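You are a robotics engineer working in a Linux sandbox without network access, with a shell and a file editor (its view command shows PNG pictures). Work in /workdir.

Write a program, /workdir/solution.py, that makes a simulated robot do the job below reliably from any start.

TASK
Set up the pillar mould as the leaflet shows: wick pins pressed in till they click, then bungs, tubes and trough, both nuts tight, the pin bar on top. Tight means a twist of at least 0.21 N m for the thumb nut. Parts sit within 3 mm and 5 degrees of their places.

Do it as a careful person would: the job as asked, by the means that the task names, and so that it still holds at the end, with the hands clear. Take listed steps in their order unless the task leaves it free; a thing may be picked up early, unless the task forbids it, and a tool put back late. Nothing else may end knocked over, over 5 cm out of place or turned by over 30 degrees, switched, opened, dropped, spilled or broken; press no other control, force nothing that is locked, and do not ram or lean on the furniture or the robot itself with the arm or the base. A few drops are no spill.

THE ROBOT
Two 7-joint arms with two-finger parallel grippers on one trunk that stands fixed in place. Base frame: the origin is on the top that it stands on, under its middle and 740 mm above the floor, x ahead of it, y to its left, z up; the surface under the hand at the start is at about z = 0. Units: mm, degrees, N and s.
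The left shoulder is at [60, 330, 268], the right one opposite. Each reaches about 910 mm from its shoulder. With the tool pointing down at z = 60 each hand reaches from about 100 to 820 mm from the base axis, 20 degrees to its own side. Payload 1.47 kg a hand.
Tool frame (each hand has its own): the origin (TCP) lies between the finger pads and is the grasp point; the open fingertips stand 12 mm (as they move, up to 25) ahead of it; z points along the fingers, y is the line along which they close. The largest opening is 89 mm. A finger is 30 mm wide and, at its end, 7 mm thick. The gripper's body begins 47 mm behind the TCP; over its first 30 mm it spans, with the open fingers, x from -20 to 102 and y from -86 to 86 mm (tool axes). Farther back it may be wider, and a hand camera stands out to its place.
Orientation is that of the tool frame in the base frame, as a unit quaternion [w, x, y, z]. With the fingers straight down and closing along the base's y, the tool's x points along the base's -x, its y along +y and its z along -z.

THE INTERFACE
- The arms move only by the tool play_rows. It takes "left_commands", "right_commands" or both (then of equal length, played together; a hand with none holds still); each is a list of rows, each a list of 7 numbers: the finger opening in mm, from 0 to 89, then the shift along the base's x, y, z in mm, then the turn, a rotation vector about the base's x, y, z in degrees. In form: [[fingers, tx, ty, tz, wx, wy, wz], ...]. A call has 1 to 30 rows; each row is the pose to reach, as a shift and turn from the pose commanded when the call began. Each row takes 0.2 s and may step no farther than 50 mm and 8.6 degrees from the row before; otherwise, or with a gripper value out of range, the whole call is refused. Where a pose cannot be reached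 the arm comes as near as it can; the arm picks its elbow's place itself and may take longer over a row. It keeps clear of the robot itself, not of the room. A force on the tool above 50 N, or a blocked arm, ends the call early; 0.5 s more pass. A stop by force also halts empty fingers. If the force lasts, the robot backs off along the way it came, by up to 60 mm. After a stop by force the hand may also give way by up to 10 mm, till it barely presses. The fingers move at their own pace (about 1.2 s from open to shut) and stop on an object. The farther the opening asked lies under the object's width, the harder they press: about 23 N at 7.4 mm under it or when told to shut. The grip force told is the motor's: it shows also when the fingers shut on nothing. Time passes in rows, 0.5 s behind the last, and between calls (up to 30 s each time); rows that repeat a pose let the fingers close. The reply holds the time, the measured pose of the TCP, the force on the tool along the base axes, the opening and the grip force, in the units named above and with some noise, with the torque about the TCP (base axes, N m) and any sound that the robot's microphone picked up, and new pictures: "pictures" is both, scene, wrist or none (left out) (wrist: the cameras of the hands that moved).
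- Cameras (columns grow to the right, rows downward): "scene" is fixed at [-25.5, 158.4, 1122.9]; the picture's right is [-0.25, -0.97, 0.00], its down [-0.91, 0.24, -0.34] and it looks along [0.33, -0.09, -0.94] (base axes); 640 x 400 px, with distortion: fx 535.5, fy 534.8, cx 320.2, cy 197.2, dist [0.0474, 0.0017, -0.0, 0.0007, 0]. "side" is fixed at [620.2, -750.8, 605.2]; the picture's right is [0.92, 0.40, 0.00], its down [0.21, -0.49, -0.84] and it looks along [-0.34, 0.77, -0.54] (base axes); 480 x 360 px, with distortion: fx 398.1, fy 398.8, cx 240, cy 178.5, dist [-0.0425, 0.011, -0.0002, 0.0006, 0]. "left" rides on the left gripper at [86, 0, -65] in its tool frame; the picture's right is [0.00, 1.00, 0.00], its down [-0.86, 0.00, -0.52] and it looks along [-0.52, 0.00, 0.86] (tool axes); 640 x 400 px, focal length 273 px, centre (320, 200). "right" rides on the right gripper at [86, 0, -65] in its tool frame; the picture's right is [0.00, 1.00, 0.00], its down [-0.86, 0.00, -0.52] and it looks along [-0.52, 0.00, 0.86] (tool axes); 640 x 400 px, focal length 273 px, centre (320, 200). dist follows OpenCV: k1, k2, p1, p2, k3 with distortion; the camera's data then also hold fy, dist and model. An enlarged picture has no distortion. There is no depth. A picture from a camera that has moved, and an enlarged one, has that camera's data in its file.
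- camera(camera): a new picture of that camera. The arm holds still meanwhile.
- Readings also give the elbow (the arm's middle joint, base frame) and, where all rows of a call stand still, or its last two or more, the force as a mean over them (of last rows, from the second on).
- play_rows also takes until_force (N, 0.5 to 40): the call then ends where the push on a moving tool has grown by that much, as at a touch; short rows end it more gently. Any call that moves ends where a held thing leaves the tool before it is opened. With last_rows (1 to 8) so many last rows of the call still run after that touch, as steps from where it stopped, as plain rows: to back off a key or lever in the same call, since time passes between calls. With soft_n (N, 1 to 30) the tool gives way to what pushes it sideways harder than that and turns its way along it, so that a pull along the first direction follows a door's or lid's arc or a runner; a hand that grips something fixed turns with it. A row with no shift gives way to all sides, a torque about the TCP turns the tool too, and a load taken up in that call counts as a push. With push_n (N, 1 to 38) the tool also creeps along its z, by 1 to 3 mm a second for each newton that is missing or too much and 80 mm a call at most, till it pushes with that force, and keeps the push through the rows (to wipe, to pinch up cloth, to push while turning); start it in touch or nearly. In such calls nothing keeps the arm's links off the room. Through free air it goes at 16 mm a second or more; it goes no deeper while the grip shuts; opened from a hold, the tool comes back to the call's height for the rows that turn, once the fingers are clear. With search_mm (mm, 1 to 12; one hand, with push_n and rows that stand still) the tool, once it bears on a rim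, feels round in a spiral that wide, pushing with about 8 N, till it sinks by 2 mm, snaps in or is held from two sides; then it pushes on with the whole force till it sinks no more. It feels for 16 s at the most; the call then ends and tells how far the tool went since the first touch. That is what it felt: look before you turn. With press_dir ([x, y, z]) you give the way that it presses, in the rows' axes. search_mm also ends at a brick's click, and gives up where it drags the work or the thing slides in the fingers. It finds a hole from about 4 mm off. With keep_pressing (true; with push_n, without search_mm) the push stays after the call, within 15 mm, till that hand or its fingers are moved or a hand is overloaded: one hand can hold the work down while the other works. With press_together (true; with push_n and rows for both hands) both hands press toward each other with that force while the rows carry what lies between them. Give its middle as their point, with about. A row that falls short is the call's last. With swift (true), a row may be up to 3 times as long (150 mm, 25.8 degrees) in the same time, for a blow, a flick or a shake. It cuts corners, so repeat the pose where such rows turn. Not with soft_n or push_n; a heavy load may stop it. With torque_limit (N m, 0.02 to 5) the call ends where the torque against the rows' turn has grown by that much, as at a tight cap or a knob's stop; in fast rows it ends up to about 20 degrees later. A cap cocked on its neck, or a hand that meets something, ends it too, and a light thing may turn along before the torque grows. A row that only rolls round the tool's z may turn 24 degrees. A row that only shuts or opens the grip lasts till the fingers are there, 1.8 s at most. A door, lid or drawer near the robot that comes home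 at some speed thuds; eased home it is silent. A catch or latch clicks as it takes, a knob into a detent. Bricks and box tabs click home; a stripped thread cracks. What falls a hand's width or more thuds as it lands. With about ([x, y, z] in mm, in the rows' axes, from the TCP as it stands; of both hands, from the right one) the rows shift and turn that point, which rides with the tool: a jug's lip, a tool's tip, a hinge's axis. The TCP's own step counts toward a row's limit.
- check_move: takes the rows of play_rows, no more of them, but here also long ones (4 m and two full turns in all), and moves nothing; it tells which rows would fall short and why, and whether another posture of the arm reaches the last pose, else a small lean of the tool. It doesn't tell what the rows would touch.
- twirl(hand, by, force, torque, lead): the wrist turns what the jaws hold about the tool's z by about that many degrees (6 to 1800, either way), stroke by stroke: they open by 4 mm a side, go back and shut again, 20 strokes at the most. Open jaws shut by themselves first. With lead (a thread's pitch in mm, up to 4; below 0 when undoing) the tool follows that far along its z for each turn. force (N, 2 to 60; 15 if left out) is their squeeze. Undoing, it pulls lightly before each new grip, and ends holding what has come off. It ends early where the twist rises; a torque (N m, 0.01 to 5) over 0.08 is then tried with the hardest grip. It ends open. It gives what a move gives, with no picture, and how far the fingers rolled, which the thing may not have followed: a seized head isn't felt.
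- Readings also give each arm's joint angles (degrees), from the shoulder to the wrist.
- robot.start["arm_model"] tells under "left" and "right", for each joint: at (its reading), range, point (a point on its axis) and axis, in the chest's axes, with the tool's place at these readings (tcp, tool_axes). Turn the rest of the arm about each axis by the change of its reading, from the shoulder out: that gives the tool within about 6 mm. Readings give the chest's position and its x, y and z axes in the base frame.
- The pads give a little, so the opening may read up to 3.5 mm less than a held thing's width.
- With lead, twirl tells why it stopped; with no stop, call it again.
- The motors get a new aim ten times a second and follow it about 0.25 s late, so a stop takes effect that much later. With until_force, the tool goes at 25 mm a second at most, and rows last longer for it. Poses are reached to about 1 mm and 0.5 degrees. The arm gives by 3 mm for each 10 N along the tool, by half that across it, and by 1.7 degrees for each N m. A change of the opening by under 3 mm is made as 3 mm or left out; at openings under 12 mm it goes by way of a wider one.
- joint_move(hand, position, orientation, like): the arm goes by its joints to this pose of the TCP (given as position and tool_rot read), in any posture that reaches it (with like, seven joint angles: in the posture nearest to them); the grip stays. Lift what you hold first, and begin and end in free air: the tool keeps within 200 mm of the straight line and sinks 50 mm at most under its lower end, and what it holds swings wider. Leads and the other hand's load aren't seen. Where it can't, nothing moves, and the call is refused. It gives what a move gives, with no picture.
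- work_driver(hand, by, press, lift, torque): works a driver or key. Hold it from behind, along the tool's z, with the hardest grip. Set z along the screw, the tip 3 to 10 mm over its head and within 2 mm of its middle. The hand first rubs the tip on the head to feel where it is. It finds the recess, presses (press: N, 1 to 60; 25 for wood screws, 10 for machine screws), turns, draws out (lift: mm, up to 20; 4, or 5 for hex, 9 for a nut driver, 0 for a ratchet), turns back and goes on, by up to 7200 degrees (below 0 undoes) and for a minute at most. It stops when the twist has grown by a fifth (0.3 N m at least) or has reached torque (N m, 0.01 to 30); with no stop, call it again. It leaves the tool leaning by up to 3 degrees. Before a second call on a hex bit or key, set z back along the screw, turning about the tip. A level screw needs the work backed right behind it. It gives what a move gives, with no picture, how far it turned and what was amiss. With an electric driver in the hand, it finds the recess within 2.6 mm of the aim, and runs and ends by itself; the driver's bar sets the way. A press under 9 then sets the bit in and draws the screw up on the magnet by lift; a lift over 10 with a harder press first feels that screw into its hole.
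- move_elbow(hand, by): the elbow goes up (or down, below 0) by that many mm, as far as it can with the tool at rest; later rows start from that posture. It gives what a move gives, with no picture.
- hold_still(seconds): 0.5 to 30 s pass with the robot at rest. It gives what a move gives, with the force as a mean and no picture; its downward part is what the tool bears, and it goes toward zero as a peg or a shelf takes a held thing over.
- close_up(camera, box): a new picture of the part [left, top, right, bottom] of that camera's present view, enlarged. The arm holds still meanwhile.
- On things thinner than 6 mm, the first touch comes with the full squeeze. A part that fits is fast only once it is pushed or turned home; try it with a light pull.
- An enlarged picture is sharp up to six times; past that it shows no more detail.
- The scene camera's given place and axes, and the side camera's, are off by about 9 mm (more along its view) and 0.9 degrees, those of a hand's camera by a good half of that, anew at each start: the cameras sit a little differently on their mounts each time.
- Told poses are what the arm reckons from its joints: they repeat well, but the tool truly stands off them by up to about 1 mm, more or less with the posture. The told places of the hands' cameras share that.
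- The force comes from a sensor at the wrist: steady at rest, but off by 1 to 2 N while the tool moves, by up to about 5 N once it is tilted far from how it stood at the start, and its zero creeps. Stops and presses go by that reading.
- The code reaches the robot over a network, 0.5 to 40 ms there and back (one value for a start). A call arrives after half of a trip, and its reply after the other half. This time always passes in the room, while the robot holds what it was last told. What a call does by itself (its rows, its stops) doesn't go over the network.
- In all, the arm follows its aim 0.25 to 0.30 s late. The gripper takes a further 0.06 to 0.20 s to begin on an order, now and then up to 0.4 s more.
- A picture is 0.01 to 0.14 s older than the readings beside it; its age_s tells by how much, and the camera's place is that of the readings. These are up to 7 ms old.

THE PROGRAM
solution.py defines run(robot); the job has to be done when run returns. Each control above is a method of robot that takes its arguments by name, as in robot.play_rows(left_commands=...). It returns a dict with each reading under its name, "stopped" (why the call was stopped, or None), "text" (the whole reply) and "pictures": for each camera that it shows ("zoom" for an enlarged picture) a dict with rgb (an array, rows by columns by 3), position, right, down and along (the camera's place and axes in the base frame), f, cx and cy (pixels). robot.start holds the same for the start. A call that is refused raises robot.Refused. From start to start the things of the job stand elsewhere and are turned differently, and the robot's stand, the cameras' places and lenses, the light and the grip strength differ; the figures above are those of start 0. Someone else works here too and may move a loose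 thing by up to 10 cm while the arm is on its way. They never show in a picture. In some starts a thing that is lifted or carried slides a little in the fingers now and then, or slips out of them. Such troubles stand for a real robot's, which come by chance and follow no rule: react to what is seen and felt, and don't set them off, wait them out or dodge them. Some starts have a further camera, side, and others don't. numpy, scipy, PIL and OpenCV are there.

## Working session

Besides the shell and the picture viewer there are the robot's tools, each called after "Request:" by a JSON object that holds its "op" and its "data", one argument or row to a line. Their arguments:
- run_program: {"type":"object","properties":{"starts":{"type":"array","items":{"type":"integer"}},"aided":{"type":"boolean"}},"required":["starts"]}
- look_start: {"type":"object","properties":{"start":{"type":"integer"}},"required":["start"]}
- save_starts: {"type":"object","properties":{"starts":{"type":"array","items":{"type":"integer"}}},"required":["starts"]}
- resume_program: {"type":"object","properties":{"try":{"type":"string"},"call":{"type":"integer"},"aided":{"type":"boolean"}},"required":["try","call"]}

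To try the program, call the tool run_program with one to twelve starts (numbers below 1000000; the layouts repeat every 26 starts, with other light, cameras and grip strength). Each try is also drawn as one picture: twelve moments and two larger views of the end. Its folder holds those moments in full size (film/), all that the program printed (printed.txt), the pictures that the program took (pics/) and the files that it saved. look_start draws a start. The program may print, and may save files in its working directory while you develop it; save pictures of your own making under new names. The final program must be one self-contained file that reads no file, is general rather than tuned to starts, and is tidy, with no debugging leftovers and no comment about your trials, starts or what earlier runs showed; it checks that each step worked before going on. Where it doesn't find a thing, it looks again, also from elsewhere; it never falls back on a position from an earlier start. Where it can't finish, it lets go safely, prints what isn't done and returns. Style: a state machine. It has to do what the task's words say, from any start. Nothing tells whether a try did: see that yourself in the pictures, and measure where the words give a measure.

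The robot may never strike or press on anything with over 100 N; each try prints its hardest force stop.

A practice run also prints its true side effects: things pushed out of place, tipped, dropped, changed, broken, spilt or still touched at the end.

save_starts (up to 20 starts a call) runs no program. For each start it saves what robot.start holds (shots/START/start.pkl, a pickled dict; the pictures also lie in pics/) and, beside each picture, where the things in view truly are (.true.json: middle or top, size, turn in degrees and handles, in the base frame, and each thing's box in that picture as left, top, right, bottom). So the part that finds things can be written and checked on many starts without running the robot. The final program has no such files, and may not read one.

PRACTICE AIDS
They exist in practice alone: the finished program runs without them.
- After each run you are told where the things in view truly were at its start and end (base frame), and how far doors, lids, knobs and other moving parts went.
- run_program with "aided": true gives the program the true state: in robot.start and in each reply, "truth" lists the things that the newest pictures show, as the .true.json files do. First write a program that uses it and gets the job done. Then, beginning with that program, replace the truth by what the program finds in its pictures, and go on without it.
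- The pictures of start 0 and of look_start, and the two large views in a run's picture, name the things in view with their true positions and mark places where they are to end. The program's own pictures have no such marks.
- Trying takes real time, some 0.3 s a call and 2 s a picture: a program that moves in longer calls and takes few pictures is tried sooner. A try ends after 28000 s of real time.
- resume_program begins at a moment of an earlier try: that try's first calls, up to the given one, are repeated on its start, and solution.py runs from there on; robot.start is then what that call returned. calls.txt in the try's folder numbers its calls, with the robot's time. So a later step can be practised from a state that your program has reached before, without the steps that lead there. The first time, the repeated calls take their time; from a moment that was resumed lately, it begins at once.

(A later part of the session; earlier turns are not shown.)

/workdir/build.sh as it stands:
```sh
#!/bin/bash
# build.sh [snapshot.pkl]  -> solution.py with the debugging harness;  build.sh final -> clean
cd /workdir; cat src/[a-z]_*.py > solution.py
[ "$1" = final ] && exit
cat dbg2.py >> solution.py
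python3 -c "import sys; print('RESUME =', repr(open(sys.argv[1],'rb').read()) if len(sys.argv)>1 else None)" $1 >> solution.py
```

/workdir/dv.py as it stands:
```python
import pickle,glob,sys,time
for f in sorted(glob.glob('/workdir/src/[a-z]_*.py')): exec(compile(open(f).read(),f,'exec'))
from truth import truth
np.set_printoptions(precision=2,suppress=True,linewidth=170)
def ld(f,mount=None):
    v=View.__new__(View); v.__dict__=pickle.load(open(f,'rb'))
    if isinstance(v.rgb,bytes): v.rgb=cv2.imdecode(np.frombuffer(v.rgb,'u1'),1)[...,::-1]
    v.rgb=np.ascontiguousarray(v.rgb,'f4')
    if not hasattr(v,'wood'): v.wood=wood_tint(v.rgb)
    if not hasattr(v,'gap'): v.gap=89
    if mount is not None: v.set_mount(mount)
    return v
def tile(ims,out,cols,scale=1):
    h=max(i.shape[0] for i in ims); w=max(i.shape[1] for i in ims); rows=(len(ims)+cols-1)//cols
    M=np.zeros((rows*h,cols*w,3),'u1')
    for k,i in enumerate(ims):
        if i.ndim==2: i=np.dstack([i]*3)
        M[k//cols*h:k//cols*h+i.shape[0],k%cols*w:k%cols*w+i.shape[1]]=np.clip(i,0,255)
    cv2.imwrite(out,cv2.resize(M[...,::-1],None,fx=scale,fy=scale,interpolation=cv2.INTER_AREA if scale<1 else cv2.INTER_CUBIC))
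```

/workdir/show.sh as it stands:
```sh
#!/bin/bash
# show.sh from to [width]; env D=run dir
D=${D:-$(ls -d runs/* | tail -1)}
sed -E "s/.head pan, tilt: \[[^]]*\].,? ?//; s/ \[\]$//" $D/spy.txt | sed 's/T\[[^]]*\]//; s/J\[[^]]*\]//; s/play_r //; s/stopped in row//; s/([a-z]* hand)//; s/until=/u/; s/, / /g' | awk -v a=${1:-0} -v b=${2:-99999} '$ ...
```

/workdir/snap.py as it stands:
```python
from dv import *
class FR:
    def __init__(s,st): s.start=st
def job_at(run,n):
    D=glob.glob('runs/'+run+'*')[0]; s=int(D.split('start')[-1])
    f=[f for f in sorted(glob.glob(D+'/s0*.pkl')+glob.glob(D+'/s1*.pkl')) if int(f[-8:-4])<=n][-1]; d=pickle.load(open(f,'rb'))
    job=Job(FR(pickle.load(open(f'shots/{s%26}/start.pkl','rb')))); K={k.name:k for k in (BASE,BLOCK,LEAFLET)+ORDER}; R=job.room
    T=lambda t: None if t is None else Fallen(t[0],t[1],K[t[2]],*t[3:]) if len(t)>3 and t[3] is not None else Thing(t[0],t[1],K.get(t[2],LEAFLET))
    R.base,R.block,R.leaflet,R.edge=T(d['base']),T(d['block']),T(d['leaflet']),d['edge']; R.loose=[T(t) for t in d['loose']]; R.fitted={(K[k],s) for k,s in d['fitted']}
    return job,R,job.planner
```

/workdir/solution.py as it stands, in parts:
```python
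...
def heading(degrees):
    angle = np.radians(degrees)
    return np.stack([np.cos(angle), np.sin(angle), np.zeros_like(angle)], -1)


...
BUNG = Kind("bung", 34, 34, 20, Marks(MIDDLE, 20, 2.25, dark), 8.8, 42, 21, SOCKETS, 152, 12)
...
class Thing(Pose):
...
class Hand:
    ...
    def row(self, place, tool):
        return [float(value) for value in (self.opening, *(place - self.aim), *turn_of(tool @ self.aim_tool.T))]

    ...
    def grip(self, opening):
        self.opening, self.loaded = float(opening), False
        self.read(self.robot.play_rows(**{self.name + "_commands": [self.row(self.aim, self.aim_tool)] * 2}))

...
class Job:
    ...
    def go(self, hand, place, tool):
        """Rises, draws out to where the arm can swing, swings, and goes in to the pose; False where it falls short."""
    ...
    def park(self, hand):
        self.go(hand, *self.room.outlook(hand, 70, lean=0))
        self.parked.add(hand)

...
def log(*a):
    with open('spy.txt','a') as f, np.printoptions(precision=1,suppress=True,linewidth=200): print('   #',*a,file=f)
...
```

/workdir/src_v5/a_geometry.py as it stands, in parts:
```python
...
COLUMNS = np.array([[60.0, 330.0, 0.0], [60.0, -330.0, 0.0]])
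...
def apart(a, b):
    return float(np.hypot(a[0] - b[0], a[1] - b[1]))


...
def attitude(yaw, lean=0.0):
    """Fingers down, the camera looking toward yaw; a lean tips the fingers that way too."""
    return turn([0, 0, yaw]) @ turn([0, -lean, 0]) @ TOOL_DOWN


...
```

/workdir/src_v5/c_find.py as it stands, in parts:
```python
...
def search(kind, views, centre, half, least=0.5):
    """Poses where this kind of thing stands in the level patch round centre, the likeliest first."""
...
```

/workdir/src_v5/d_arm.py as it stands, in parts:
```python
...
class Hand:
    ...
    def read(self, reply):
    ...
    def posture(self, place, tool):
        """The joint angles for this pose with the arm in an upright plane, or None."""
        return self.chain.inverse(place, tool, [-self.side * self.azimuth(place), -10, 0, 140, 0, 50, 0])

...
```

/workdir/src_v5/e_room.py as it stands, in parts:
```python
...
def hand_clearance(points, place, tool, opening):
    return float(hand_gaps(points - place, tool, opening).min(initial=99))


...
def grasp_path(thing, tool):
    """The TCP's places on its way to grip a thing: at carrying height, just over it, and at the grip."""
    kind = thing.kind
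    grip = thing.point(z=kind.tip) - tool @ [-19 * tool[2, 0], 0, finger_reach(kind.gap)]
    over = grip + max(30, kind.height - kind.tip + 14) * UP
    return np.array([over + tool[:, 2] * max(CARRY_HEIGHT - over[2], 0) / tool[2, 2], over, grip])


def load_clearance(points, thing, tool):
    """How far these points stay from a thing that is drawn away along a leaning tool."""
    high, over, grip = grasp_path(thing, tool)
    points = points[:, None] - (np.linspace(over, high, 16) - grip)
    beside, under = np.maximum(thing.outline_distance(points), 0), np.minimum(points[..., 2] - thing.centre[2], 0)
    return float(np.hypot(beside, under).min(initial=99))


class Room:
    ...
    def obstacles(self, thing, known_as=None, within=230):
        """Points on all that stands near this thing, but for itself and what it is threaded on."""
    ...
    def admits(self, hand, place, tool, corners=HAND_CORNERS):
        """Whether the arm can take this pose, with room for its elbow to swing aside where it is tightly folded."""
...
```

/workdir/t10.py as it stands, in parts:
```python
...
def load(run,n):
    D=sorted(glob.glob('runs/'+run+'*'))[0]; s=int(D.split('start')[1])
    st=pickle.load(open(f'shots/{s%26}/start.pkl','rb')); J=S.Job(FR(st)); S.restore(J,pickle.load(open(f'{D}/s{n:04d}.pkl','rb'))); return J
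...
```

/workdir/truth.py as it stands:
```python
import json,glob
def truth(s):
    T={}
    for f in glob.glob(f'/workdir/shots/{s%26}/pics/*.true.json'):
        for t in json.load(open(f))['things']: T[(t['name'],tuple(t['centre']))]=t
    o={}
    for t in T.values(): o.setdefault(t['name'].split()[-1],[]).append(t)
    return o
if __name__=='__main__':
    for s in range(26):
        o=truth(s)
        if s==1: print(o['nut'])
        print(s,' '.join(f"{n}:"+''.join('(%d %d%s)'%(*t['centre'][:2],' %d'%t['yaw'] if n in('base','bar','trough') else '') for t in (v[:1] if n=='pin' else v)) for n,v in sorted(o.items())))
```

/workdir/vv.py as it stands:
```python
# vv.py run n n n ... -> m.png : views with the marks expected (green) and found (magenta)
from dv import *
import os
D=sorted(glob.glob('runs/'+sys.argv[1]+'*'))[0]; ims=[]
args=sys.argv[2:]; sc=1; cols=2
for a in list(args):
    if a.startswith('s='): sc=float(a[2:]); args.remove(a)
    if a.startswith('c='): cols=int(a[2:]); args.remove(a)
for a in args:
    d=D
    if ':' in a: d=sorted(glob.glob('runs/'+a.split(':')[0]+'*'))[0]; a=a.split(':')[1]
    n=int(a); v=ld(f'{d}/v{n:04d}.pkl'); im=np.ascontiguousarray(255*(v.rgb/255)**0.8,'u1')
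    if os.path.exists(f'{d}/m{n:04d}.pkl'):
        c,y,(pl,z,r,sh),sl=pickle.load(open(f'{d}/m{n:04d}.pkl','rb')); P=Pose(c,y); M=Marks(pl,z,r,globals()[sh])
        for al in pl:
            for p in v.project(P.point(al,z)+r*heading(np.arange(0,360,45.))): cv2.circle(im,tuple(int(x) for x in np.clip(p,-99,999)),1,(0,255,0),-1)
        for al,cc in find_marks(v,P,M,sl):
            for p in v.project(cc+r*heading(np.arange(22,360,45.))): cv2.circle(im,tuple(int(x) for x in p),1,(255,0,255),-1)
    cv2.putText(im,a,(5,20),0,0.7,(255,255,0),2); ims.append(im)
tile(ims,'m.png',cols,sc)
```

```bash
cd /workdir && D=$(ls -d runs/054_start115*) ./show.sh 735 800 200 | cut -c1-220; python3 vv.py 054_start115 739 740 746 c=3 s=0.8 2>&1 | tail -1; ls runs/054_start115*/v07*; cat t7.py; grep -h "PLAN bung" runs/*/spy.txt | awk '{print $6,$7,$8,$11,$13}' | sed 's/(//' | awk '$2<90' | sort | uniq -c | sort -k3n | head -30
```

```text
735 l t1291.5 [330.1 51.1 284.8] F[0.3 0.6 0.2]  g41.9 
   # > let_go -> choose
   # PLAN bung 50.0 left (12.5 241.0 0 0.0) lean 40.0 yaw 120 135 room 10.0 spot (135.1 75.4 0 90.0) real 1789 Plan end 40
   # > choose -> approach
736 joint_ l t1307.4 [164.4 56.1 285.2] F[0.4 0.6 0.5]  g41.9 
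737 hold_s r secon=0.5 t1308.4 [190.5 -686.7 379.6] F[0.3 -0.2 -0.2]  g53.6 
738 l t1309.4 [107.6 75.8 285.5] F[0.2 0.7 0.5]  g41.9 
739 l t1310.3 [108.1 75.6 285.4] F[0.2 0.6 0.3]  g41.9 
   # search bung 740 (12.5 236.5 0 0.0)
   # > approach -> grasp
741 check_ l ["left hand would fall short: row 2 3 (row 2: the arm would meet the robot's body; short by 21.0 mm and 0.0 degrees; no clear posture reaches the last pose from here)"]
742 check_ l ["left hand would fall short: row 2 3 (row 2: the arm would meet the robot's body; short by 13.0 mm and 0.0 degrees; no clear posture reaches the last pose from here; it does with the too
743 check_ l ["left hand would fall short: row 2 3 (row 2: the arm would meet the robot's body; short by 6.0 mm and 0.0 degrees; another posture of the arm reaches the last pose)"]
   # > grasp -> choose
   # PLAN bung 50.0 left (12.5 241.0 0 0.0) lean 40.0 yaw 135 135 room 8.7 spot (135.1 75.4 0 90.0) real 1841 Plan end 40
   # > choose -> approach
744 l t1325.1 [147.1 106.4 284.9] F[0.2 0.7 0.5]  g41.9 
745 l t1326.0 [147.4 106.5 285.2] F[0.3 0.7 0.5]  g41.9 
   # search bung 746 (14.0 238.0 0 0.0)
   # > approach -> grasp
747 check_ l ["left hand would fall short: row 2 3 (row 2: the arm would meet the robot's body; short by 31.0 mm and 0.0 degrees; no clear posture reaches the last pose from here)"]
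748 check_ l ["left hand would fall short: row 2 3 (row 2: the arm would meet the robot's body; short by 24.0 mm and 0.0 degrees; no clear posture reaches the last pose from here)"]
749 check_ l ["left hand would fall short: row 2 3 (row 2: the arm would meet the robot's body; short by 16.0 mm and 0.0 degrees; no clear posture reaches the last pose from here)"]
   # > grasp -> choose
   # PLAN bung 50.0 left (12.5 241.0 0 0.0) lean 38 yaw 390 390 room 0.0 spot None real 1878 Shove end 38
   # > choose -> shove
750 l t1338.0 [147.4 106.5 285.1] F[0.3 0.6 0.6]  g0.0 
751 l t1338.8 [158.4 78.1 285.3] F[0.2 0.9 0.4]  g0.0 
752 joint_ l t1341.0 [210.9 87.0 284.9] F[0.3 0.7 0.5]  g0.0 
753 hold_s r secon=0.5 t1342.0 [190.6 -686.7 379.6] F[0.4 -0.2 0.0]  g53.6 
754 l t1343.9 [0.4 256.0 284.8] F[0.2 0.6 0.4]  g0.0 
755 check_ l ["left hand would fall short: row 1 2 (row 1: the arm would meet the robot's body; short by 138.0 mm and 0.0 degrees; another posture of the arm reaches the last pose)"]
   # > shove -> choose
   # > choose -> look_again
756 l t1362.1 [211.1 87.4 285.4] F[0.4 0.4 0.5]  g0.0 
757 joint_ l t1365.4 [328.5 599.1 380.4] F[0.7 0.6 0.0]  g0.0 
758 hold_s r secon=0.5 t1366.4 [190.6 -686.7 379.6] F[0.7 -0.4 0.3]  g53.6 
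760 joint_ l t1367.5 [389.2 519.8 380.0] F[0.7 0.7 0.2]  g0.0 
761 hold_s r secon=0.5 t1368.5 [190.6 -686.7 379.6] F[0.6 -0.6 -0.2]  g53.6 
763 joint_ l t1370.3 [427.0 231.2 380.5] F[0.6 0.6 0.3]  g0.0 
764 hold_s r secon=0.5 t1371.3 [190.6 -686.7 379.6] F[0.5 -0.3 0.0]  g53.6 
766 joint_ l t1372.5 [350.5 85.0 380.2] F[0.6 0.8 0.4]  g0.0 
767 hold_s r secon=0.5 t1373.5 [190.6 -686.7 379.6] F[0.9 -0.6 -0.1]  g53.6 
769 joint_ l t1375.2 [152.9 -17.8 380.7] F[0.5 0.5 0.3]  g0.0 
770 hold_s r secon=0.5 t1376.2 [190.5 -686.7 379.6] F[0.8 -0.6 0.2]  g53.6 
771 l t1376.9 [145.2 10.8 379.9] F[0.6 0.8 0.2]  g0.0 
773 l t1377.7 [153.1 -18.0 380.7] F[0.7 0.8 0.1]  g0.0 
774 joint_ l t1380.8 [350.8 574.6 380.5] F[0.7 0.5 0.4]  g0.0 
775 hold_s r secon=0.5 t1381.8 [190.6 -686.7 379.6] F[0.6 -0.4 0.1]  g53.6 
776 r t1383.1 [190.8 -686.7 379.3] F[0.6 -0.1 -0.1]  g53.6 
778 joint_ r t1385.5 [388.8 -520.6 380.1] F[0.3 -0.7 0.1]  g53.6 
779 hold_s r secon=0.5 t1386.5 [388.9 -520.5 380.2] F[0.1 -0.8 -0.3]  g53.6 
781 joint_ r t1388.1 [426.5 -231.3 379.7] F[0.1 -0.4 -0.2]  g53.6 
782 hold_s r secon=0.5 t1389.2 [426.7 -232.1 379.6] F[0.2 -0.6 0.0]  g53.6 
784 joint_ r t1391.2 [351.0 -86.4 379.7] F[0.2 -0.8 0.2]  g53.6 
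785 hold_s r secon=0.5 t1392.2 [351.0 -86.4 379.8] F[0.1 -0.6 0.0]  g53.6 
787 joint_ r t1393.8 [153.1 17.5 379.6] F[0.5 -0.2 -0.2]  g53.6 
788 hold_s r secon=0.5 t1394.8 [153.6 17.5 379.7] F[0.5 -0.4 -0.1]  g53.6 
789 r t1396.3 [145.8 -10.7 379.9] F[0.3 -0.4 0.0]  g53.6 
   # search trough 759 (510.0 -349.0 0 90.0)
   # search bar 759 (429.0 74.0 0 82.5)
   # search block 759 (285.0 350.0 0 92.5)
   # search tube 759 (435.0 -128.5 0 0.0) (421.5 -202.0 0 0.0) (168.0 -214.0 0 0.0) (399.0 -352.0 0 0.0) (334.5 -427.0 0 0.0)
   # search bung 759 (330.5 49.0 0 0.0) (330.5 -2.0 0 0.0) (330.5 -51.5 0 0.0) (14.0 239.5 0 0.0) (147.5 335.5 0 0.0)
   # search nut 759 (169.0 -42.0 0 0.0) (163.0 -324.0 0 0.0)
   # > look_again -> choose
   # > choose -> look_again
791 r t1427.1 [153.8 18.0 380.2] F[0.1 -0.3 -0.3]  g53.6 
792 joint_ r t1430.8 [189.8 -687.3 380.6] F[0.6 -0.1 -0.5]  g53.6 
793 hold_s r secon=0.5 t1431.8 [190.2 -687.0 380.6] F[0.8 -0.1 -0.2]  g53.6 
794 l t1433.0 [328.3 598.2 379.9] F[0.5 0.3 0.1]  g0.0 
796 joint_ l t1434.8 [388.4 520.6 379.8] F[0.5 0.7 0.5]  g0.0 
797 hold_s r secon=0.5 t1435.8 [190.2 -687.0 380.6] F[0.7 -0.3 -0.5]  g53.6 
799 joint_ l t1437.6 [426.4 232.1 380.6] F[0.6 0.6 0.5]  g0.0 
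800 hold_s r secon=0.5 t1438.6 [190.2 -687.0 380.6] F[0.5 -0.2 0.0]  g53.6 
FileNotFoundError: [Errno 2] No such file or directory: 'runs/054_start115/v0739.pkl'
runs/054_start115/v0706.pkl
runs/054_start115/v0712.pkl
runs/054_start115/v0716.pkl
runs/054_start115/v0720.pkl
runs/054_start115/v0727.pkl
runs/054_start115/v0728.pkl
runs/054_start115/v0734.pkl
runs/054_start115/v0740.pkl
runs/054_start115/v0746.pkl
runs/054_start115/v0759.pkl
runs/054_start115/v0762.pkl
runs/054_start115/v0765.pkl
runs/054_start115/v0768.pkl
runs/054_start115/v0772.pkl
runs/054_start115/v0777.pkl
runs/054_start115/v0780.pkl
runs/054_start115/v0783.pkl
runs/054_start115/v0786.pkl
runs/054_start115/v0790.pkl
runs/054_start115/v0795.pkl
runs/054_start115/v0798.pkl
from dv import *
class FR:
    def __init__(s,st): s.start=st
def room_of(s):
    T=truth(s); st=pickle.load(open(f'shots/{s}/start.pkl','rb')); J=Job(FR(st)); R=J.room
    P=lambda t,k,z=0: Thing(at(t['centre'],z),t['yaw']%180,k)
    R.base=P(T['base'][0],BASE); by=R.base.centre[1]
    R.edge=525 if by<-50 else 625 if by<40 else 725 if by<140 else 825
    R.leaflet=Thing(np.array([max(R.base.centre[0]+175,max(t['centre'][0] for k in('tube','bung','nut') for t in T.get(k,[]) if abs(t['centre'][1]-by)<230 or k=='x' ) +30 if False else 0),by,0]),90,LEAFLET)
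    for k in (BUNG,TUBE,TROUGH,BAR,NUT): R.loose+=[P(t,k) for t in T.get(k.name,[])]
    pins=np.array([t['centre'] for t in T['pin']]); yaw=T['pin'][0]['yaw']%180; al=(pins-pins[0])@heading(yaw)
    c=pins[0]+heading(yaw)*(al.max()-80); R.block=Thing(at(c,0),yaw,BLOCK)
    R.loose+=[Thing(R.block.point(a,6),yaw,PIN) for a in BLOCK.marks.places]
    return J
for s in map(int,sys.argv[1:]):
    J=room_of(s); R=J.room; out=[]; t=time.time()
    for k in ORDER:
        o=''
        for slot in sorted(k.slots,key=TURNS.get(k)):
            for _ in range(5):
                if not any(x.kind is k for x in R.loose): R.fitted.add((k,slot)); break
                p=J.planner.make_room(k) or J.planner.plan(k,slot)
                if not p: o+=' FAIL'+str([x.centre[:2] for x in R.loose if x.kind is k]); R.fitted.add((k,slot)); break
                o+=' '+(p.thing.kind.name.upper() if p.thing.kind is not k else '')+p.hand.name[0]+(f'{p.lean:+.0f}' if p.lean else '')+(f'/{p.room:.0f}' if p.room<10 else '')
                th=p.thing; R.loose.remove(th)
                if p.spot: R.loose.append(p.spot); o+=f'>{apart(p.spot.centre,th.centre):.0f}'
                else: R.fitted.add((k,slot)); break
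        out.append(k.name[:2]+':'+o)
    print(s,'|'.join(out),'%.0fs'%(time.time()-t),flush=True)
      1 295.6 -520.3 0 0.0 135
      1 292.8 -519.9 17 25 220
      1 313.2 -518.7 17 0 220
      1 316.0 -516.7 17 0 40
      1 312.9 -513.6 20 35 40
      1 310.8 -511.9 0 0.0 135
      1 317.4 -502.3 18 35 110
      1 516.3 -265.0 0 0.0 195
      1 527.7 -242.0 17 0 80
      1 524.4 -232.1 17 0 40
      1 523.3 -231.2 17 0 40
      1 523.0 -231.1 17 0 40
      1 524.0 -231.0 17 0 40
      1 524.5 -230.6 17 0 40
      1 524.0 -230.5 17 0 60
      1 523.5 -230.3 17 0 40
      1 523.9 -230.2 17 0 40
      1 523.7 -230.1 17 0 40
      1 523.7 -229.9 17 0 40
      1 540.1 -205.4 0 0.0 120
      1 265.1 -109.0 17 35 112
      1 150.2 -76.3 0 0.0 195
      1 155.0 -75.5 0 0.0 180
      1 155.0 -74.0 0 0.0 180
      1 124.2 -58.2 17 25 194
      1 183.1 -55.6 18 15 169
      1 104.0 -29.5 0 0.0 210
      1 105.5 -27.0 0 0.0 210
      1 352.6 -20.1 32 35 180
      1 357.0 -7.6 12 -55 40
```

```bash
cd /workdir && cat > t55.py <<'E'
from dv import *
for s in range(26):
    T=truth(s); o=[]
    for k in ('bung','tube','nut','pin','bar','trough'):
        for t in T.get(k,[]):
            c=t['centre']; d=min(apart(c,x) for x in COLUMNS); m=np.hypot(*c[:2])
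            if d<150 or m<140 or c[0]<70: o.append('%s(%.0f,%.0f) d%.0f m%.0f'%(k,c[0],c[1],d,m))
    print(s,' '.join(o))
E
timeout 100 python3 t55.py; (timeout 280 python3 t7.py 0 1 2 3 4 5 6 7 8 9 10 11 12 > p1.txt & timeout 280 python3 t7.py 13 14 15 16 17 18 19 20 21 22 23 24 25 > p2.txt; wait); cat p1.txt p2.txt | cut -c1-200
```

```text
0 bung(170,273) d124 m322
1 
2 
3 bung(135,425) d121 m446 tube(118,-31) d305 m122
4 bung(185,335) d125 m383
5 
6 bung(118,221) d123 m251 bung(145,426) d128 m450
7 
8 bung(73,240) d91 m251 pin(190,379) d139 m424 pin(191,337) d131 m387
9 
10 bung(155,372) d104 m403
11 bung(153,264) d114 m305 bung(8,244) d100 m244
12 bung(71,71) d259 m100 tube(164,-251) d131 m300 tube(110,-71) d264 m131
13 tube(172,-252) d136 m305 bar(128,-1) d336 m128
14 bung(192,377) d140 m423 bung(160,288) d108 m329 tube(133,40) d299 m139
15 tube(197,-371) d143 m420
16 bung(142,433) d132 m456 bung(75,234) d97 m246 tube(73,-224) d107 m236
17 bung(124,227) d121 m259 bung(155,393) d114 m422 tube(92,51) d281 m105
18 tube(108,62) d272 m125
19 bung(100,-30) d303 m104 tube(136,-253) d108 m287 tube(98,-413) d91 m424
20 bung(97,207) d128 m229 tube(91,-49) d283 m103 tube(129,-215) d134 m251
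21 pin(152,410) d122 m437 pin(163,371) d111 m405 pin(176,332) d116 m376
22 bung(120,210) d134 m242 tube(162,-270) d118 m315
23 bung(107,254) d89 m276 bung(171,270) d126 m320 tube(190,-319) d130 m371
24 bung(161,272) d116 m316 tube(79,-69) d262 m105
25 bung(-11,123) d219 m123 bung(195,273) d147 m335 tube(53,-72) d258 m89
0 pi: l l-15 l-15 l-15 l-15|bu: l l l l l-30/10>145 l|tu: l r r r r-15>105 r|tr: l|nu:|ba: l 9s
1 pi: r r r-15 l-30 l-30|bu: r r l l l|tu: r r r r-15>93 r r-15>75 r|tr: r|nu: r r|ba: r 11s
2 pi: BARl>13 l l l l l|bu: l l l l l+15>107 l|tu: l l l r r|tr: l|nu:|ba: l 4s
3 pi: l l l l l|bu: l l l l+30>139 l l-15>52 l|tu: BARl/3>106 l l l r r|tr: l-15|nu:|ba: l 7s
4 pi: r-15/10 l-30 l-30 r-30 l-30|bu: r l l l l+30>126 l|tu: r r r r-15>57 r r-15>71 r|tr: r|nu:|ba: r 18s
5 pi: l l l l l|bu: l l l l l-15>88 l|tu: l l r r r|tr: l|nu:|ba: l 6s
6 pi: BARl>20 l l l l l|bu: l l l l-30>147 l l-30>129 l|tu: l l l r l|tr: l/10|nu:|ba: l 7s
7 pi: r r r l-15 l-15|bu: r l l l-30>91 r l-15>36 l|tu: r r r r r-15>87 r|tr: r|nu:|ba: r/9 10s
8 pi: BARl>23 l+15 l+15 l+15 l+15/10 l+15|bu: l l l l l+30/8>247 l|tu: r r r r r-15>96 r|tr: l|nu:|ba: l 14s
9 pi: l l l l l|bu: l l l l-15>68 l l-15>131 l|tu: l r r r r|tr: l|nu:|ba: l 5s
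10 pi: l l l l l-15|bu: l l l l+15>109 l l+30>148 l|tu: l r r r r-15>91 r|tr: l|nu:|ba: r 8s
11 pi: TROUGHl/7>10 l l l l l|bu: l l l l+30>189 l l+40>211 l|tu: r r r r r-15>108 r|tr: l|nu:|ba: l/7 7s
12 pi: l l l-15 l-15 l-15|bu: l l l l l+15>72 l|tu: r r r r r+15>130 r|tr: r/9|nu:|ba: r/9 7s
13 pi: TROUGHl/7>17 l l l l l|bu: l l l l+15>218 l l-15/6>31 l|tu: l l l r r+15>121 r|tr: l|nu:|ba: l 6s
14 pi: l l l l l|bu: l l l l+30>148 l l-30>124 l|tu: TROUGHl/4>15 l r r r r|tr: l|nu:|ba: l 11s
15 pi: r r r-15 l-30/8 l+30|bu: r r l l l-15>84 l|tu: BARr/3>107 r r r r r-15>110 r|tr: r|nu:|ba: r 14s
16 pi: l l l l l-15|bu: l l l+30>281 l l-30>144 l l-15>61 l|tu: l l r r r-30/10>151 l|tr: l/8|nu:|ba: l-15/9 10s
17 pi: BARl>10 l l l l-15 l-15|bu: l l l+30>144 l l+30>146 l l-15>105 l|tu: l l l r r|tr: l|nu:|ba: l 12s
18 pi: TROUGHl-15/8>80 l l l l l|bu: l l l l l-15>106 l|tu: l l r r-15>58 l r-15>89 l|tr: l|nu:|ba: l/8 8s
19 pi: l l l l l-15|bu: r l l r-15>32 r l-30>91 r|tu: r r r r-30/6>157 r r+30>160 r|tr: r|nu:|ba: r 9s
20 pi: BARr>9 l l l l l|bu: l l l l l+30>126 l|tu: r r-15>44 l r-15>74 l r+15>131 r r-15>54 r|tr: l|nu:|ba: r 9s
21 pi: l+15/10 l-15/7 l+15 l+30 l-30/9|bu: l l l l l|tu: r r r r FAIL[array([ 539., -219.])]|tr: l|nu:|ba: r/10 10s
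22 pi: r l-15 l-15 l-15 l-15|bu: l l l l-30>210 l l-15>89 l|tu: r r r r r-30>146 r|tr: r|nu:|ba: r 11s
23 pi: l l l l l|bu: l l l l-30>148 l l+30/6>162 l|tu: r r r r-15>69 r r+15>125 r|tr: l|nu:|ba: l 8s
24 pi: l l l l l-15|bu: l l l l l+30>172 l|tu: l l r r r-15>52 l|tr: l-15|nu:|ba: l 5s
25 pi: l l l l l|bu: l l l-30>177 l l+30>43 l l-30/3>389 l|tu: r r r r-15>89 r r+15>231 r|tr: l|nu:|ba: r 9s
```

```bash
cd /workdir && python3 - <<'E'
import glob,re,math
rows=[]
for f in sorted(glob.glob('runs/*/spy.txt')):
    L=open(f).read().split('\n'); cur=None
    for l in L:
        m=re.search(r'PLAN (\w+) \S+ (\w+) \((\S+) (\S+) (\S+) \S+\) lean (\S+) yaw (\S+)',l)
        if m:
            cur=None
            x,y=float(m[3]),float(m[4]); d=min(math.hypot(x-60,y-330),math.hypot(x-60,y+330)); ms=math.hypot(x,y)
            if 'Rescue' not in l and 'Shove' not in l and (d<125 or ms<125):
                cur=[f[5:17],int(f.split('start')[1].split('/')[0])%26,m[1],m[2][0],'(%.0f,%.0f) d%.0f m%.0f'%(x,y,d,ms),'lean',m[6],'yaw',m[7]]; rows.append(cur)
        elif cur is not None:
            s=re.search(r'short by ([\d.]+)',l)
            if s: cur.append('s'+s[1])
            s=re.search(r'> (grasp|approach) -> (lift|choose|hunt|look_again)',l)
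            if s: cur.append(s[1][0]+':'+s[2]); cur=None
for r in sorted(rows,key=lambda r:r[1]): print(*r)
E
```

```text
054_start104 0 nut r (50,-240) d90 m245 lean 30.0 yaw 255 s10.0 s3.0 g:lift
048_start28/ 2 nut r (98,-231) d106 m251 lean 30.0 yaw 255 g:lift
054_start106 2 nut r (100,-230) d107 m251 lean 30.0 yaw 255 g:lift
030_start3/s 3 bung l (138,423) d122 m445 lean -30.0 yaw 345 s3.0 g:choose
030_start3/s 3 bung l (135,425) d121 m446 lean 30.0 yaw 240 g:lift
030_start3/s 3 tube l (118,-30) d305 m122 lean 0.0 yaw 105 g:lift
031_start32/ 6 bung l (155,267) d114 m309 lean 30.0 yaw 135 g:choose
031_start32/ 6 bung l (155,267) d114 m309 lean 30.0 yaw 135 g:choose
031_start32/ 6 bung l (155,267) d114 m309 lean 30.0 yaw 135 g:choose
031_start32/ 6 bung l (155,267) d114 m309 lean 30.0 yaw 135 g:choose
031_start32/ 6 bung l (155,267) d114 m309 lean 30.0 yaw 135 g:choose
031_start32/ 6 bung l (155,267) d114 m309 lean 30.0 yaw 135 g:choose
038_start32/ 6 nut r (86,-21) d310 m89 lean 15.0 yaw 180 g:lift
031_start34/ 8 bung l (77,238) d94 m250 lean 30.0 yaw 105 s4.0 g:lift
051_start86/ 8 bung l (77,238) d94 m250 lean 30.0 yaw 105 s3.0 g:lift
038_start37/ 11 bung l (158,261) d120 m305 lean 30.0 yaw 135 g:lift
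038_start37/ 11 bung l (14,242) d100 m242 lean 30.0 yaw 60 s21.0 a:choose
038_start37/ 11 bung l (14,242) d100 m242 lean 40.0 yaw 120 s22.0 g:choose
054_start115 11 bung l (156,260) d119 m304 lean 30.0 yaw 135 g:lift
054_start115 11 bung l (12,241) d101 m241 lean 40.0 yaw 120 s21.0 s13.0 s6.0 g:choose
054_start115 11 bung l (12,241) d101 m241 lean 40.0 yaw 135 s31.0 s24.0 s16.0 g:choose
051_start90/ 12 bung l (76,68) d262 m102 lean -15.0 yaw 345 g:lift
051_start92/ 14 bung l (164,284) d114 m328 lean 30.0 yaw 180 s4.0 g:choose
051_start92/ 14 bung l (161,288) d109 m330 lean 30.0 yaw 120 s12.0 s23.0 g:lift
051_start94/ 16 bung l (78,232) d100 m245 lean 30.0 yaw 105 g:lift
051_start94/ 16 tube r (72,-224) d106 m236 lean -30.0 yaw 15 s29.0 g:lift
051_start95/ 17 bung l (158,390) d115 m420 lean 30.0 yaw 195 g:hunt
051_start95/ 17 tube l (92,50) d282 m104 lean -15.0 yaw 75 g:lift
031_start44/ 18 tube l (108,62) d272 m125 lean 0.0 yaw 105 g:lift
054_start122 18 tube l (108,62) d272 m125 lean 0.0 yaw 90 g:lift
049_start71/ 19 bung r (106,-27) d306 m109 lean 0.0 yaw 210 g:lift
049_start71/ 19 tube r (136,-251) d110 m286 lean -30.0 yaw 345 s17.0 g:choose
049_start71/ 19 tube r (136,-251) d110 m286 lean -30.0 yaw 105 s14.0 g:choose
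049_start71/ 19 tube r (136,-251) d110 m286 lean 30.0 yaw 225 g:lift
049_start71/ 19 tube r (99,-412) d90 m423 lean 30.0 yaw 120 s24.0 g:choose
049_start71/ 19 tube r (99,-412) d90 m423 lean 30.0 yaw 90 s11.0 g:choose
049_start71/ 19 tube r (99,-412) d90 m423 lean 30.0 yaw 150 s31.0 g:choose
049_start71/ 19 tube r (99,-412) d90 m423 lean 40.0 yaw 120 s12.0 g:choose
049_start71/ 19 tube r (99,-412) d90 m423 lean 40.0 yaw 90 s8.0 g:choose
049_start71/ 19 tube r (99,-412) d90 m423 lean 40.0 yaw 150 s24.0 g:choose
049_start71/ 19 tube r (99,-412) d90 m423 lean 40.0 yaw 60 s30.0 g:choose
051_start97/ 19 bung r (104,-30) d304 m108 lean 0.0 yaw 210 g:lift
051_start97/ 19 tube r (135,-254) d107 m287 lean 30.0 yaw 225 g:lift
051_start97/ 19 tube r (98,-414) d92 m425 lean 30.0 yaw 120 s12.0 s8.0 g:lift
031_start46/ 20 tube r (90,-46) d285 m101 lean -15.0 yaw 285 g:lift
031_start46/ 20 nut r (121,30) d307 m125 lean 0.0 yaw 240 g:lift
049_start72/ 20 tube r (90,-50) d282 m103 lean -15.0 yaw 285 g:lift
049_start72/ 20 nut r (121,26) d310 m124 lean 0.0 yaw 240 g:lift
054_start124 20 tube r (90,-48) d284 m102 lean -15.0 yaw 285 g:lift
054_start124 20 nut r (121,28) d308 m124 lean 0.0 yaw 240 g:lift
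031_start47/ 21 pin l (153,409) d122 m437 lean 15.0 yaw 240 g:lift
038_start47/ 21 pin l (153,409) d122 m437 lean 15.0 yaw 240 g:lift
038_start47/ 21 pin l (174,335) d114 m377 lean 15.0 yaw 180 g:lift
038_start47/ 21 pin l (164,372) d112 m406 lean -30.0 yaw 315 g:lift
048_start47/ 21 pin l (153,409) d122 m437 lean 15.0 yaw 240 g:lift
048_start47/ 21 pin l (174,335) d115 m378 lean 15.0 yaw 180 g:lift
049_start73/ 21 pin l (154,412) d125 m440 lean 15.0 yaw 254 g:lift
049_start73/ 21 pin l (174,331) d114 m374 lean 15.0 yaw 179 g:lift
049_start73/ 21 pin l (164,371) d112 m406 lean -30.0 yaw 314 g:lift
051_start100 22 tube r (162,-270) d118 m315 lean -30.0 yaw 330 s8.0 g:lift
051_start101 23 bung l (110,251) d93 m274 lean 30.0 yaw 120 s5.0 g:lift
051_start102 24 bung l (166,268) d122 m315 lean 30.0 yaw 135 g:lift
051_start102 24 tube r (80,-70) d261 m106 lean 0.0 yaw 135 g:lift
051_start102 24 tube r (78,-70) d261 m105 lean -15.0 yaw 0 g:lift
031_start51/ 25 bung l (-6,124) d217 m124 lean -15.0 yaw 165 g:lift
038_start51/ 25 bung l (-7,121) d219 m121 lean -15.0 yaw 150 g:choose
038_start51/ 25 bung l (-7,121) d219 m121 lean -15.0 yaw 150 a:choose
038_start51/ 25 tube r (52,-73) d257 m90 lean 15.0 yaw 135 g:lift
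```

```bash
cd /workdir && cat > t56.py <<'E'
from snap import *
J,R,P=job_at('054_start115',735)
th=min(R.loose,key=lambda t:apart(t.centre,[12,241])); pts=R.obstacles(th,th)
print([ (t.kind.name,t.centre) for t in R.loose])
for hand in R.hands:
  for lean in (-45,-30,-15,0,15,22,30,40,50):
    o=[]
    for yaw in range(0,360,15):
        tool=attitude(yaw,lean); high,over,grip=grasp_path(th,tool)
        free=min(hand_clearance(pts,grip,tool,42),load_clearance(pts,th,tool) if lean else 99)
        if free>-3:
            ad=''.join('y' if R.admits(hand,p,tool) else 'n' for p in (grip,over,(over+high)/2,high))
            j=hand.posture(grip,tool)
            o.append('%d:%.0f%s%s'%(yaw,free,ad,'' if j is None else '[%d %d %d]'%(j[0],j[1],j[3])))
    print(hand.name,lean,' '.join(o))
E
timeout 100 python3 t56.py; grep -A12 "PLAN bung.*(1[0-9].[0-9] 24" runs/038_start37*/spy.txt | cut -c1-260 | head -30; cat mkfull.sh until.txt
```

```text
[('bar', array([429.,  74.,   0.])), ('tube', array([ 435. , -128.5,    0. ])), ('tube', array([ 421.5, -202. ,    0. ])), ('tube', array([ 168., -214.,    0.])), ('tube', array([ 399., -352.,    0.])), ('tube', array([ 334.5, -427. ,    0. ])), ('bung', array([ 12.5, 241. ,   0. ])), ('nut', array([169., -42.,   0.])), ('nut', array([ 163., -324.,    0.])), ('trough', array([ 509.78, -350.05,    0.  ])), ('bung', array([142.69, 338.74,  16.93]))]
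left -45 165:7nnnn[165 -10 173] 180:11nnnn[156 -7 169] 195:13nnnn 210:16nnnn 225:18nnnn 240:9nnnn 300:10nnnn[82 -6 168] 315:9nnnn[72 -9 172]
left -30 165:3nnyn 180:4nnnn 195:1nnnn[141 -26 178] 285:0nnnn[96 -25 178] 300:2nnnn 315:4nnyy
left -15 180:-2nnyy 300:-2nnyy
left 0 
left 15 0:-2nnyy 15:3nnyy 30:8nnyy 45:12nnyy 60:16nnyy 75:14nnyy 90:9nnyy 105:6nnyy 120:-1nnyy
left 22 0:6nnyy 15:9nnyy 30:10nnyy 45:13nnyy 60:17nnyy 75:6nnyn 90:-3nnyn 105:8nnyy 120:8nnyy 135:2nnyy 345:-2nnyy
left 30 0:8nnyy 15:11yyyy[141 -26 178] 30:13yyyy[134 -23 176] 45:16yyyy[126 -21 175] 60:18yyyy[119 -21 175] 75:-2yyyn[111 -21 175] 105:10yyyn[96 -25 178] 120:9nnyy 135:4nnyy 345:3nnyn
left 40 0:10yyyy[154 -14 173] 15:12yyyy[145 -11 170] 30:16yyyy[136 -9 168] 45:18yyyy[127 -8 167] 60:13yyyy[119 -7 166] 120:10yyyy[84 -13 172] 135:9yyyy[75 -17 175] 345:5yynn[163 -18 176]
left 50 0:11yyyy[157 -1 165] 15:14yyyy[148 1 162] 30:18yyyy[138 2 160] 45:18yyyy[128 3 158] 60:9yyyy[119 4 158] 120:11yyyy[80 0 164] 135:9yyyy[70 -3 168] 150:1yyyy[60 -6 172] 345:7yynn[167 -3 169]
right -45 165:7nnnn[109 55 70] 180:11nnnn[110 47 86] 195:13nnyy[110 40 99] 210:16nnyy[108 34 110] 225:18nnyy[104 30 117] 240:9nnny[99 27 121] 300:10nnny[92 27 121] 315:9nnny[87 28 120]
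right -30 165:3nnnn[104 45 84] 180:4nnnn[104 40 94] 195:1nnny[104 35 103] 285:0nnnn[101 28 120] 300:2nnnn[96 27 120] 315:4nnnn[92 28 118]
right -15 180:-2nnnn[99 36 100] 300:-2nnnn[94 28 117]
right 0 
right 15 0:-2nnnn[99 36 100] 15:3nnnn[99 33 104] 30:8nnnn[98 31 108] 45:12nnnn[97 30 112] 60:16nnnn[96 29 115] 75:14nnnn[95 28 118] 90:9nnnn[94 28 119] 105:6nnnn[94 28 119] 120:-1nnnn[94 28 117]
right 22 0:6nnnn[101 37 97] 15:9nnnn[101 34 104] 30:10nnnn[100 31 110] 45:13nnnn[98 29 114] 60:17nnnn[95 28 118] 75:6nnnn[93 27 121] 90:-3nnnn[93 27 124] 105:8nnnn[96 27 123] 120:8nnnn[95 27 120] 135:2nnnn[93 28 117] 345:-2nnnn[101 41 90]
right 30 0:8nnnn[104 40 94] 15:11nnny[104 35 103] 30:13nnny[102 32 110] 45:16nnnn[99 29 116] 60:18nnnn[95 27 119] 75:-2nnnn[90 28 120] 105:10nnnn[101 28 120] 120:9nnnn[96 27 120] 135:4nnnn[92 28 118] 345:3nnnn[104 45 84]
right 40 0:10nnnn[108 44 89] 15:12nnny[108 38 101] 30:16nnny[106 33 110] 45:18nnny[102 29 117] 60:13nnny[97 27 120] 120:10nnny[94 27 120] 135:9nnny[89 28 119] 345:5nnnn[107 51 75]
right 50 0:11nnyn[112 49 83] 15:14nnyy[111 42 98] 30:18nnyy[110 35 109] 45:18nnyy[106 31 118] 60:9nnny[102 27 122] 120:11nnyy[90 26 123] 135:9nnny[85 28 121] 150:1nnny[81 32 115] 345:7nnnn[111 59 65]
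   # PLAN bung 100.0 left (14.0 241.5 0 0.0) lean 30.0 yaw 60 135 room 14.0 spot (135.3 75.9 0 89.7) real 1139
   # > choose -> approach
439 joint_ l t708.5 [184.8, -2.8, 285.5] F[0.6, 0.5, -0.5] T[-0.04, 0.04, 0.01] g24.0 J[78, -5, 4, 114, -18, 96, -36]
440 hold_s r secon=0.5 t709.5 [189.8, -687.4, 380.3] F[0.3, -0.4, -0.8] T[0.04, 0.04, 0.02] g24.0 J[-71, -18, 1, 110, 0, 88, 0]
441 play_r l t711.1 [34.0, 81.3, 285.0] F[0.5, 0.0, -0.1] T[0.02, 0.05, 0.03] g24.0 J[88, -21, 14, 127, -5, 101, -20] ["left hand out of reach, approached as far as the arm can: row 5 (row 5: the arm would meet the robot's body; short by 21.0 mm and 0.0 degree
   # > approach -> choose
   # PLAN bung 100.0 left (14.0 241.5 0 0.0) lean 40.0 yaw 120 135 room 9.0 spot (135.3 75.9 0 89.7) real 1146
   # > choose -> approach
442 play_r l t713.8 [182.2, 65.2, 284.6] F[0.6, 0.1, -0.1] T[0.01, 0.07, 0.03] g24.0 J[78, -18, 2, 127, -18, 95, -38]
443 joint_ l t715.4 [165.6, 57.1, 285.3] F[0.3, -0.1, -0.9] T[0.1, 0.08, 0.02] g24.0 J[67, -2, -1, 111, 4, 110, 6]
444 hold_s r secon=0.5 t716.4 [189.9, -687.4, 380.3] F[0.3, -0.6, -0.6] T[0.06, 0.04, 0.02] g24.0 J[-71, -18, 1, 110, 0, 88, 0]
445 play_r l t717.5 [108.2, 76.2, 285.1] F[0.3, -0.1, -0.9] T[0.09, 0.08, 0.01] g24.0 J[69, -10, 2, 119, 8, 109, 11]
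446 play_r l t718.9 [108.4, 76.2, 285.0] F[0.4, -0.1, -0.9] T[0.1, 0.09, 0.01] g42.0 J[69, -10, 2, 119, 8, 109, 11]
447 close_ l
   # search bung 447 (12.5 235.5 0 0.0)
   # > approach -> grasp
448 check_ l ["left hand would fall short: row 2, 3 (row 2: the arm would meet the robot's body; short by 22.0 mm and 0.0 degrees; no clear posture reaches the last pose from here)"]
   # > grasp -> choose
   # > choose -> look_again
#!/bin/bash
# mkfull.sh < body : an experiment from the start; body defines exp(job)
./build.sh; cat until.txt >> solution.py; tee last_exp.txt >> solution.py; cat >> solution.py <<'F'
def run(robot):
    job=Job(Spy(robot)); exp(job); log('END real %.0f'%(_t.time()-job.robot.t0))
F
def until(job,cond,state=None):
    state=state or job.choose
    while state and not (state==job.choose and cond()):
        try: state=state()
        except Slipped: state=job.recover
```

Request:
{"op": "look_start", "data": {
  "start": 115
}}

```text
clock: 0.0
left_position: [373.4, 119.3, 351.1]
left_tool_rot: [0.0, -0.001, 1.0, 0.0]
left_force: [0.0, 0.0, 0.0]
left_wrist_torque: [0.0, 0.0, 0.0]
left_finger_gap: 88.7
left_gripper_force: 0.1
left_joint angles: [57.3, -20.7, -18.9, 116.2, -6.6, 83.6, -139.6]
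left_elbow: [43.0, 387.1, 560.2]
right_position: [391.1, -247.4, 346.0]
right_tool_rot: [0.0, -0.001, 1.0, 0.0]
right_force: [0.0, 0.0, 0.0]
right_wrist_torque: [0.0, 0.0, 0.0]
right_finger_gap: 88.7
right_gripper_force: 0.1
right_joint angles: [75.7, -40.7, -41.8, 121.3, -25.8, 91.2, -139.1]
right_elbow: [53.9, -494.9, 515.9]
chest position: [-0.0, 0.0, 268.0]
chest axes: [[1.0, 0.0004, 0.0], [-0.0004, 1.0, 0.0], [0.0, 0.0, 1.0]]
pictures: runs/055_start115/pics/000_scene.png, runs/055_start115/pics/000_right.png, runs/055_start115/pics/000_left.png, runs/055_start115/pics/000_side.png
```

View /workdir/runs/055_start115/pics/000_scene.png

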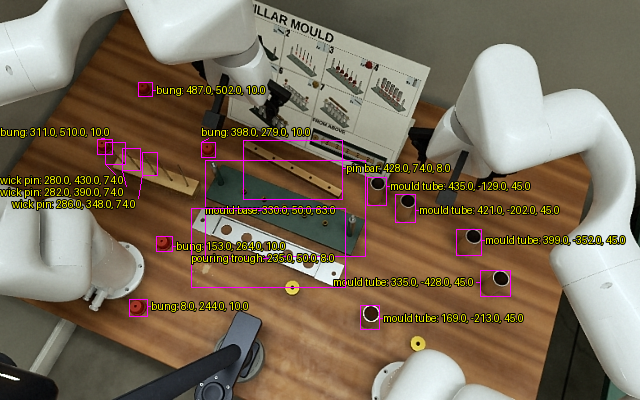

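```bash
cd /workdir; python3 - <<'E'
import pickle,numpy as np
np.set_printoptions(precision=2,suppress=True)
s=pickle.load(open('shots/11/start.pkl','rb'))
m=s['arm_model']['left']
for k in ('at','range','point','axis'): print(k,m[k])
E
```

```text
at [39.32, -16.53, -14.67, 119.97, -4.23, 76.16, -153.71]
range [[-175.0, 175.0], [-116.0, 118.0], [-175.0, 175.0], [-3.0, 181.0], [-175.0, 175.0], [-95.0, 178.0], [-175.0, 175.0]]
point [[60.0, 330.0, 0.0], [60.0, 330.0, 0.0], [-4.5, 382.8, 280.9], [41.6, 362.3, 295.4], [358.9, 212.1, 288.1], [358.9, 212.1, 288.1], [427.0, 178.5, 191.0]]
axis [[0.0, 0.0, -1.0], [0.6337, 0.7736, 0.0], [0.2201, -0.1803, -0.9587], [0.4252, 0.9022, -0.0721], [-0.8705, 0.4295, 0.2404], [0.4424, 0.8968, -0.0004], [0.0013, -0.0002, 1.0]]
```

```bash
cd /workdir && cp -r src src_v5b && ./mkfull.sh <<'E' > /dev/null
def exp(job):
    R=job.room; R.edge=725; h=job.left
    job.park(job.right)
    th=Thing(np.array([10.,242,0]),0,BUNG)
    tool=attitude(120,40); job.go(h,grasp_path(th,tool)[0],tool); h.grip(42)
    for lean,yaws in ((30,(75,90,98,105,112,120)),(24,(90,105,120)),(35,(98,105,112)),(40,(105,112)),(50,(112,))):
        for yaw in yaws:
            tool=attitude(yaw,lean)
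            for back in (0,5,10):
                P=grasp_path(th,tool)-back*heading(yaw)
                r=job.robot._r.check_move(left_commands=[h.row(p,tool) for p in P])['text']
                log(lean,yaw,back,re.sub(r'\s+',' ',r[r.find('fall short'):][:150]) if 'fall short' in r else 'OK')
                if 'fall short' not in r: break
E
python3 -c "import ast;ast.parse(open('solution.py').read())"
```

```text
(no output)
```

Request:
{"op": "run_program", "data": {
  "starts": [115]
}}

```text
start 115: the program ran to its end; ended at 14 s after 50 calls; force stops 0; side effects: none; picture: runs/056_start115/film.png
truly, at the start (base frame, mm): mould base middle [330.0, 50.0, 63.0], turned -90.0 degrees; bung middle [398.0, 279.0, 10.0], turned -154.0 degrees; mould tube middle [169.0, -213.0, 45.0], turned 35.0 degrees; bung middle [311.0, 510.0, 10.0], turned 96.0 degrees; mould tube middle [421.0, -202.0, 45.0], turned 22.0 degrees; bung middle [487.0, 502.0, 10.0], turned -86.0 degrees; mould tube middle [435.0, -129.0, 45.0], turned 61.0 degrees; bung middle [153.0, 264.0, 10.0], turned 139.0 degrees; mould tube middle [335.0, -428.0, 45.0], turned 103.0 degrees; bung middle [8.0, 244.0, 10.0], turned -73.0 degrees; mould tube middle [399.0, -352.0, 45.0], turned -47.0 degrees; pouring trough middle [235.0, 50.0, 8.0], turned -90.0 degrees; pin bar middle [428.0, 74.0, 8.0], turned 83.0 degrees; wick pin middle [280.0, 430.0, 74.0], turned 92.0 degrees; wick pin middle [282.0, 390.0, 74.0], turned 92.0 degrees; wick pin middle [286.0, 348.0, 74.0], turned 92.0 degrees
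truly, at the end (base frame, mm): mould base middle [330.0, 50.0, 63.0], turned -90.0 degrees; bung middle [398.0, 279.0, 10.0], turned -154.0 degrees; mould tube middle [169.0, -213.0, 45.0], turned 35.0 degrees; bung middle [311.0, 510.0, 10.0], turned 96.0 degrees; mould tube middle [421.0, -202.0, 45.0], turned 22.0 degrees; bung middle [487.0, 502.0, 10.0], turned -86.0 degrees; mould tube middle [435.0, -129.0, 45.0], turned 61.0 degrees; bung middle [153.0, 264.0, 10.0], turned 139.0 degrees; mould tube middle [335.0, -428.0, 45.0], turned 103.0 degrees; bung middle [8.0, 244.0, 10.0], turned -73.0 degrees; mould tube middle [399.0, -352.0, 45.0], turned -47.0 degrees; pouring trough middle [235.0, 50.0, 8.0], turned -90.0 degrees; pin bar middle [428.0, 74.0, 8.0], turned 83.0 degrees; wick pin middle [280.0, 430.0, 74.0], turned 92.0 degrees; wick pin middle [282.0, 390.0, 74.0], turned 92.0 degrees; wick pin middle [286.0, 348.0, 74.0], turned 92.0 degrees
```

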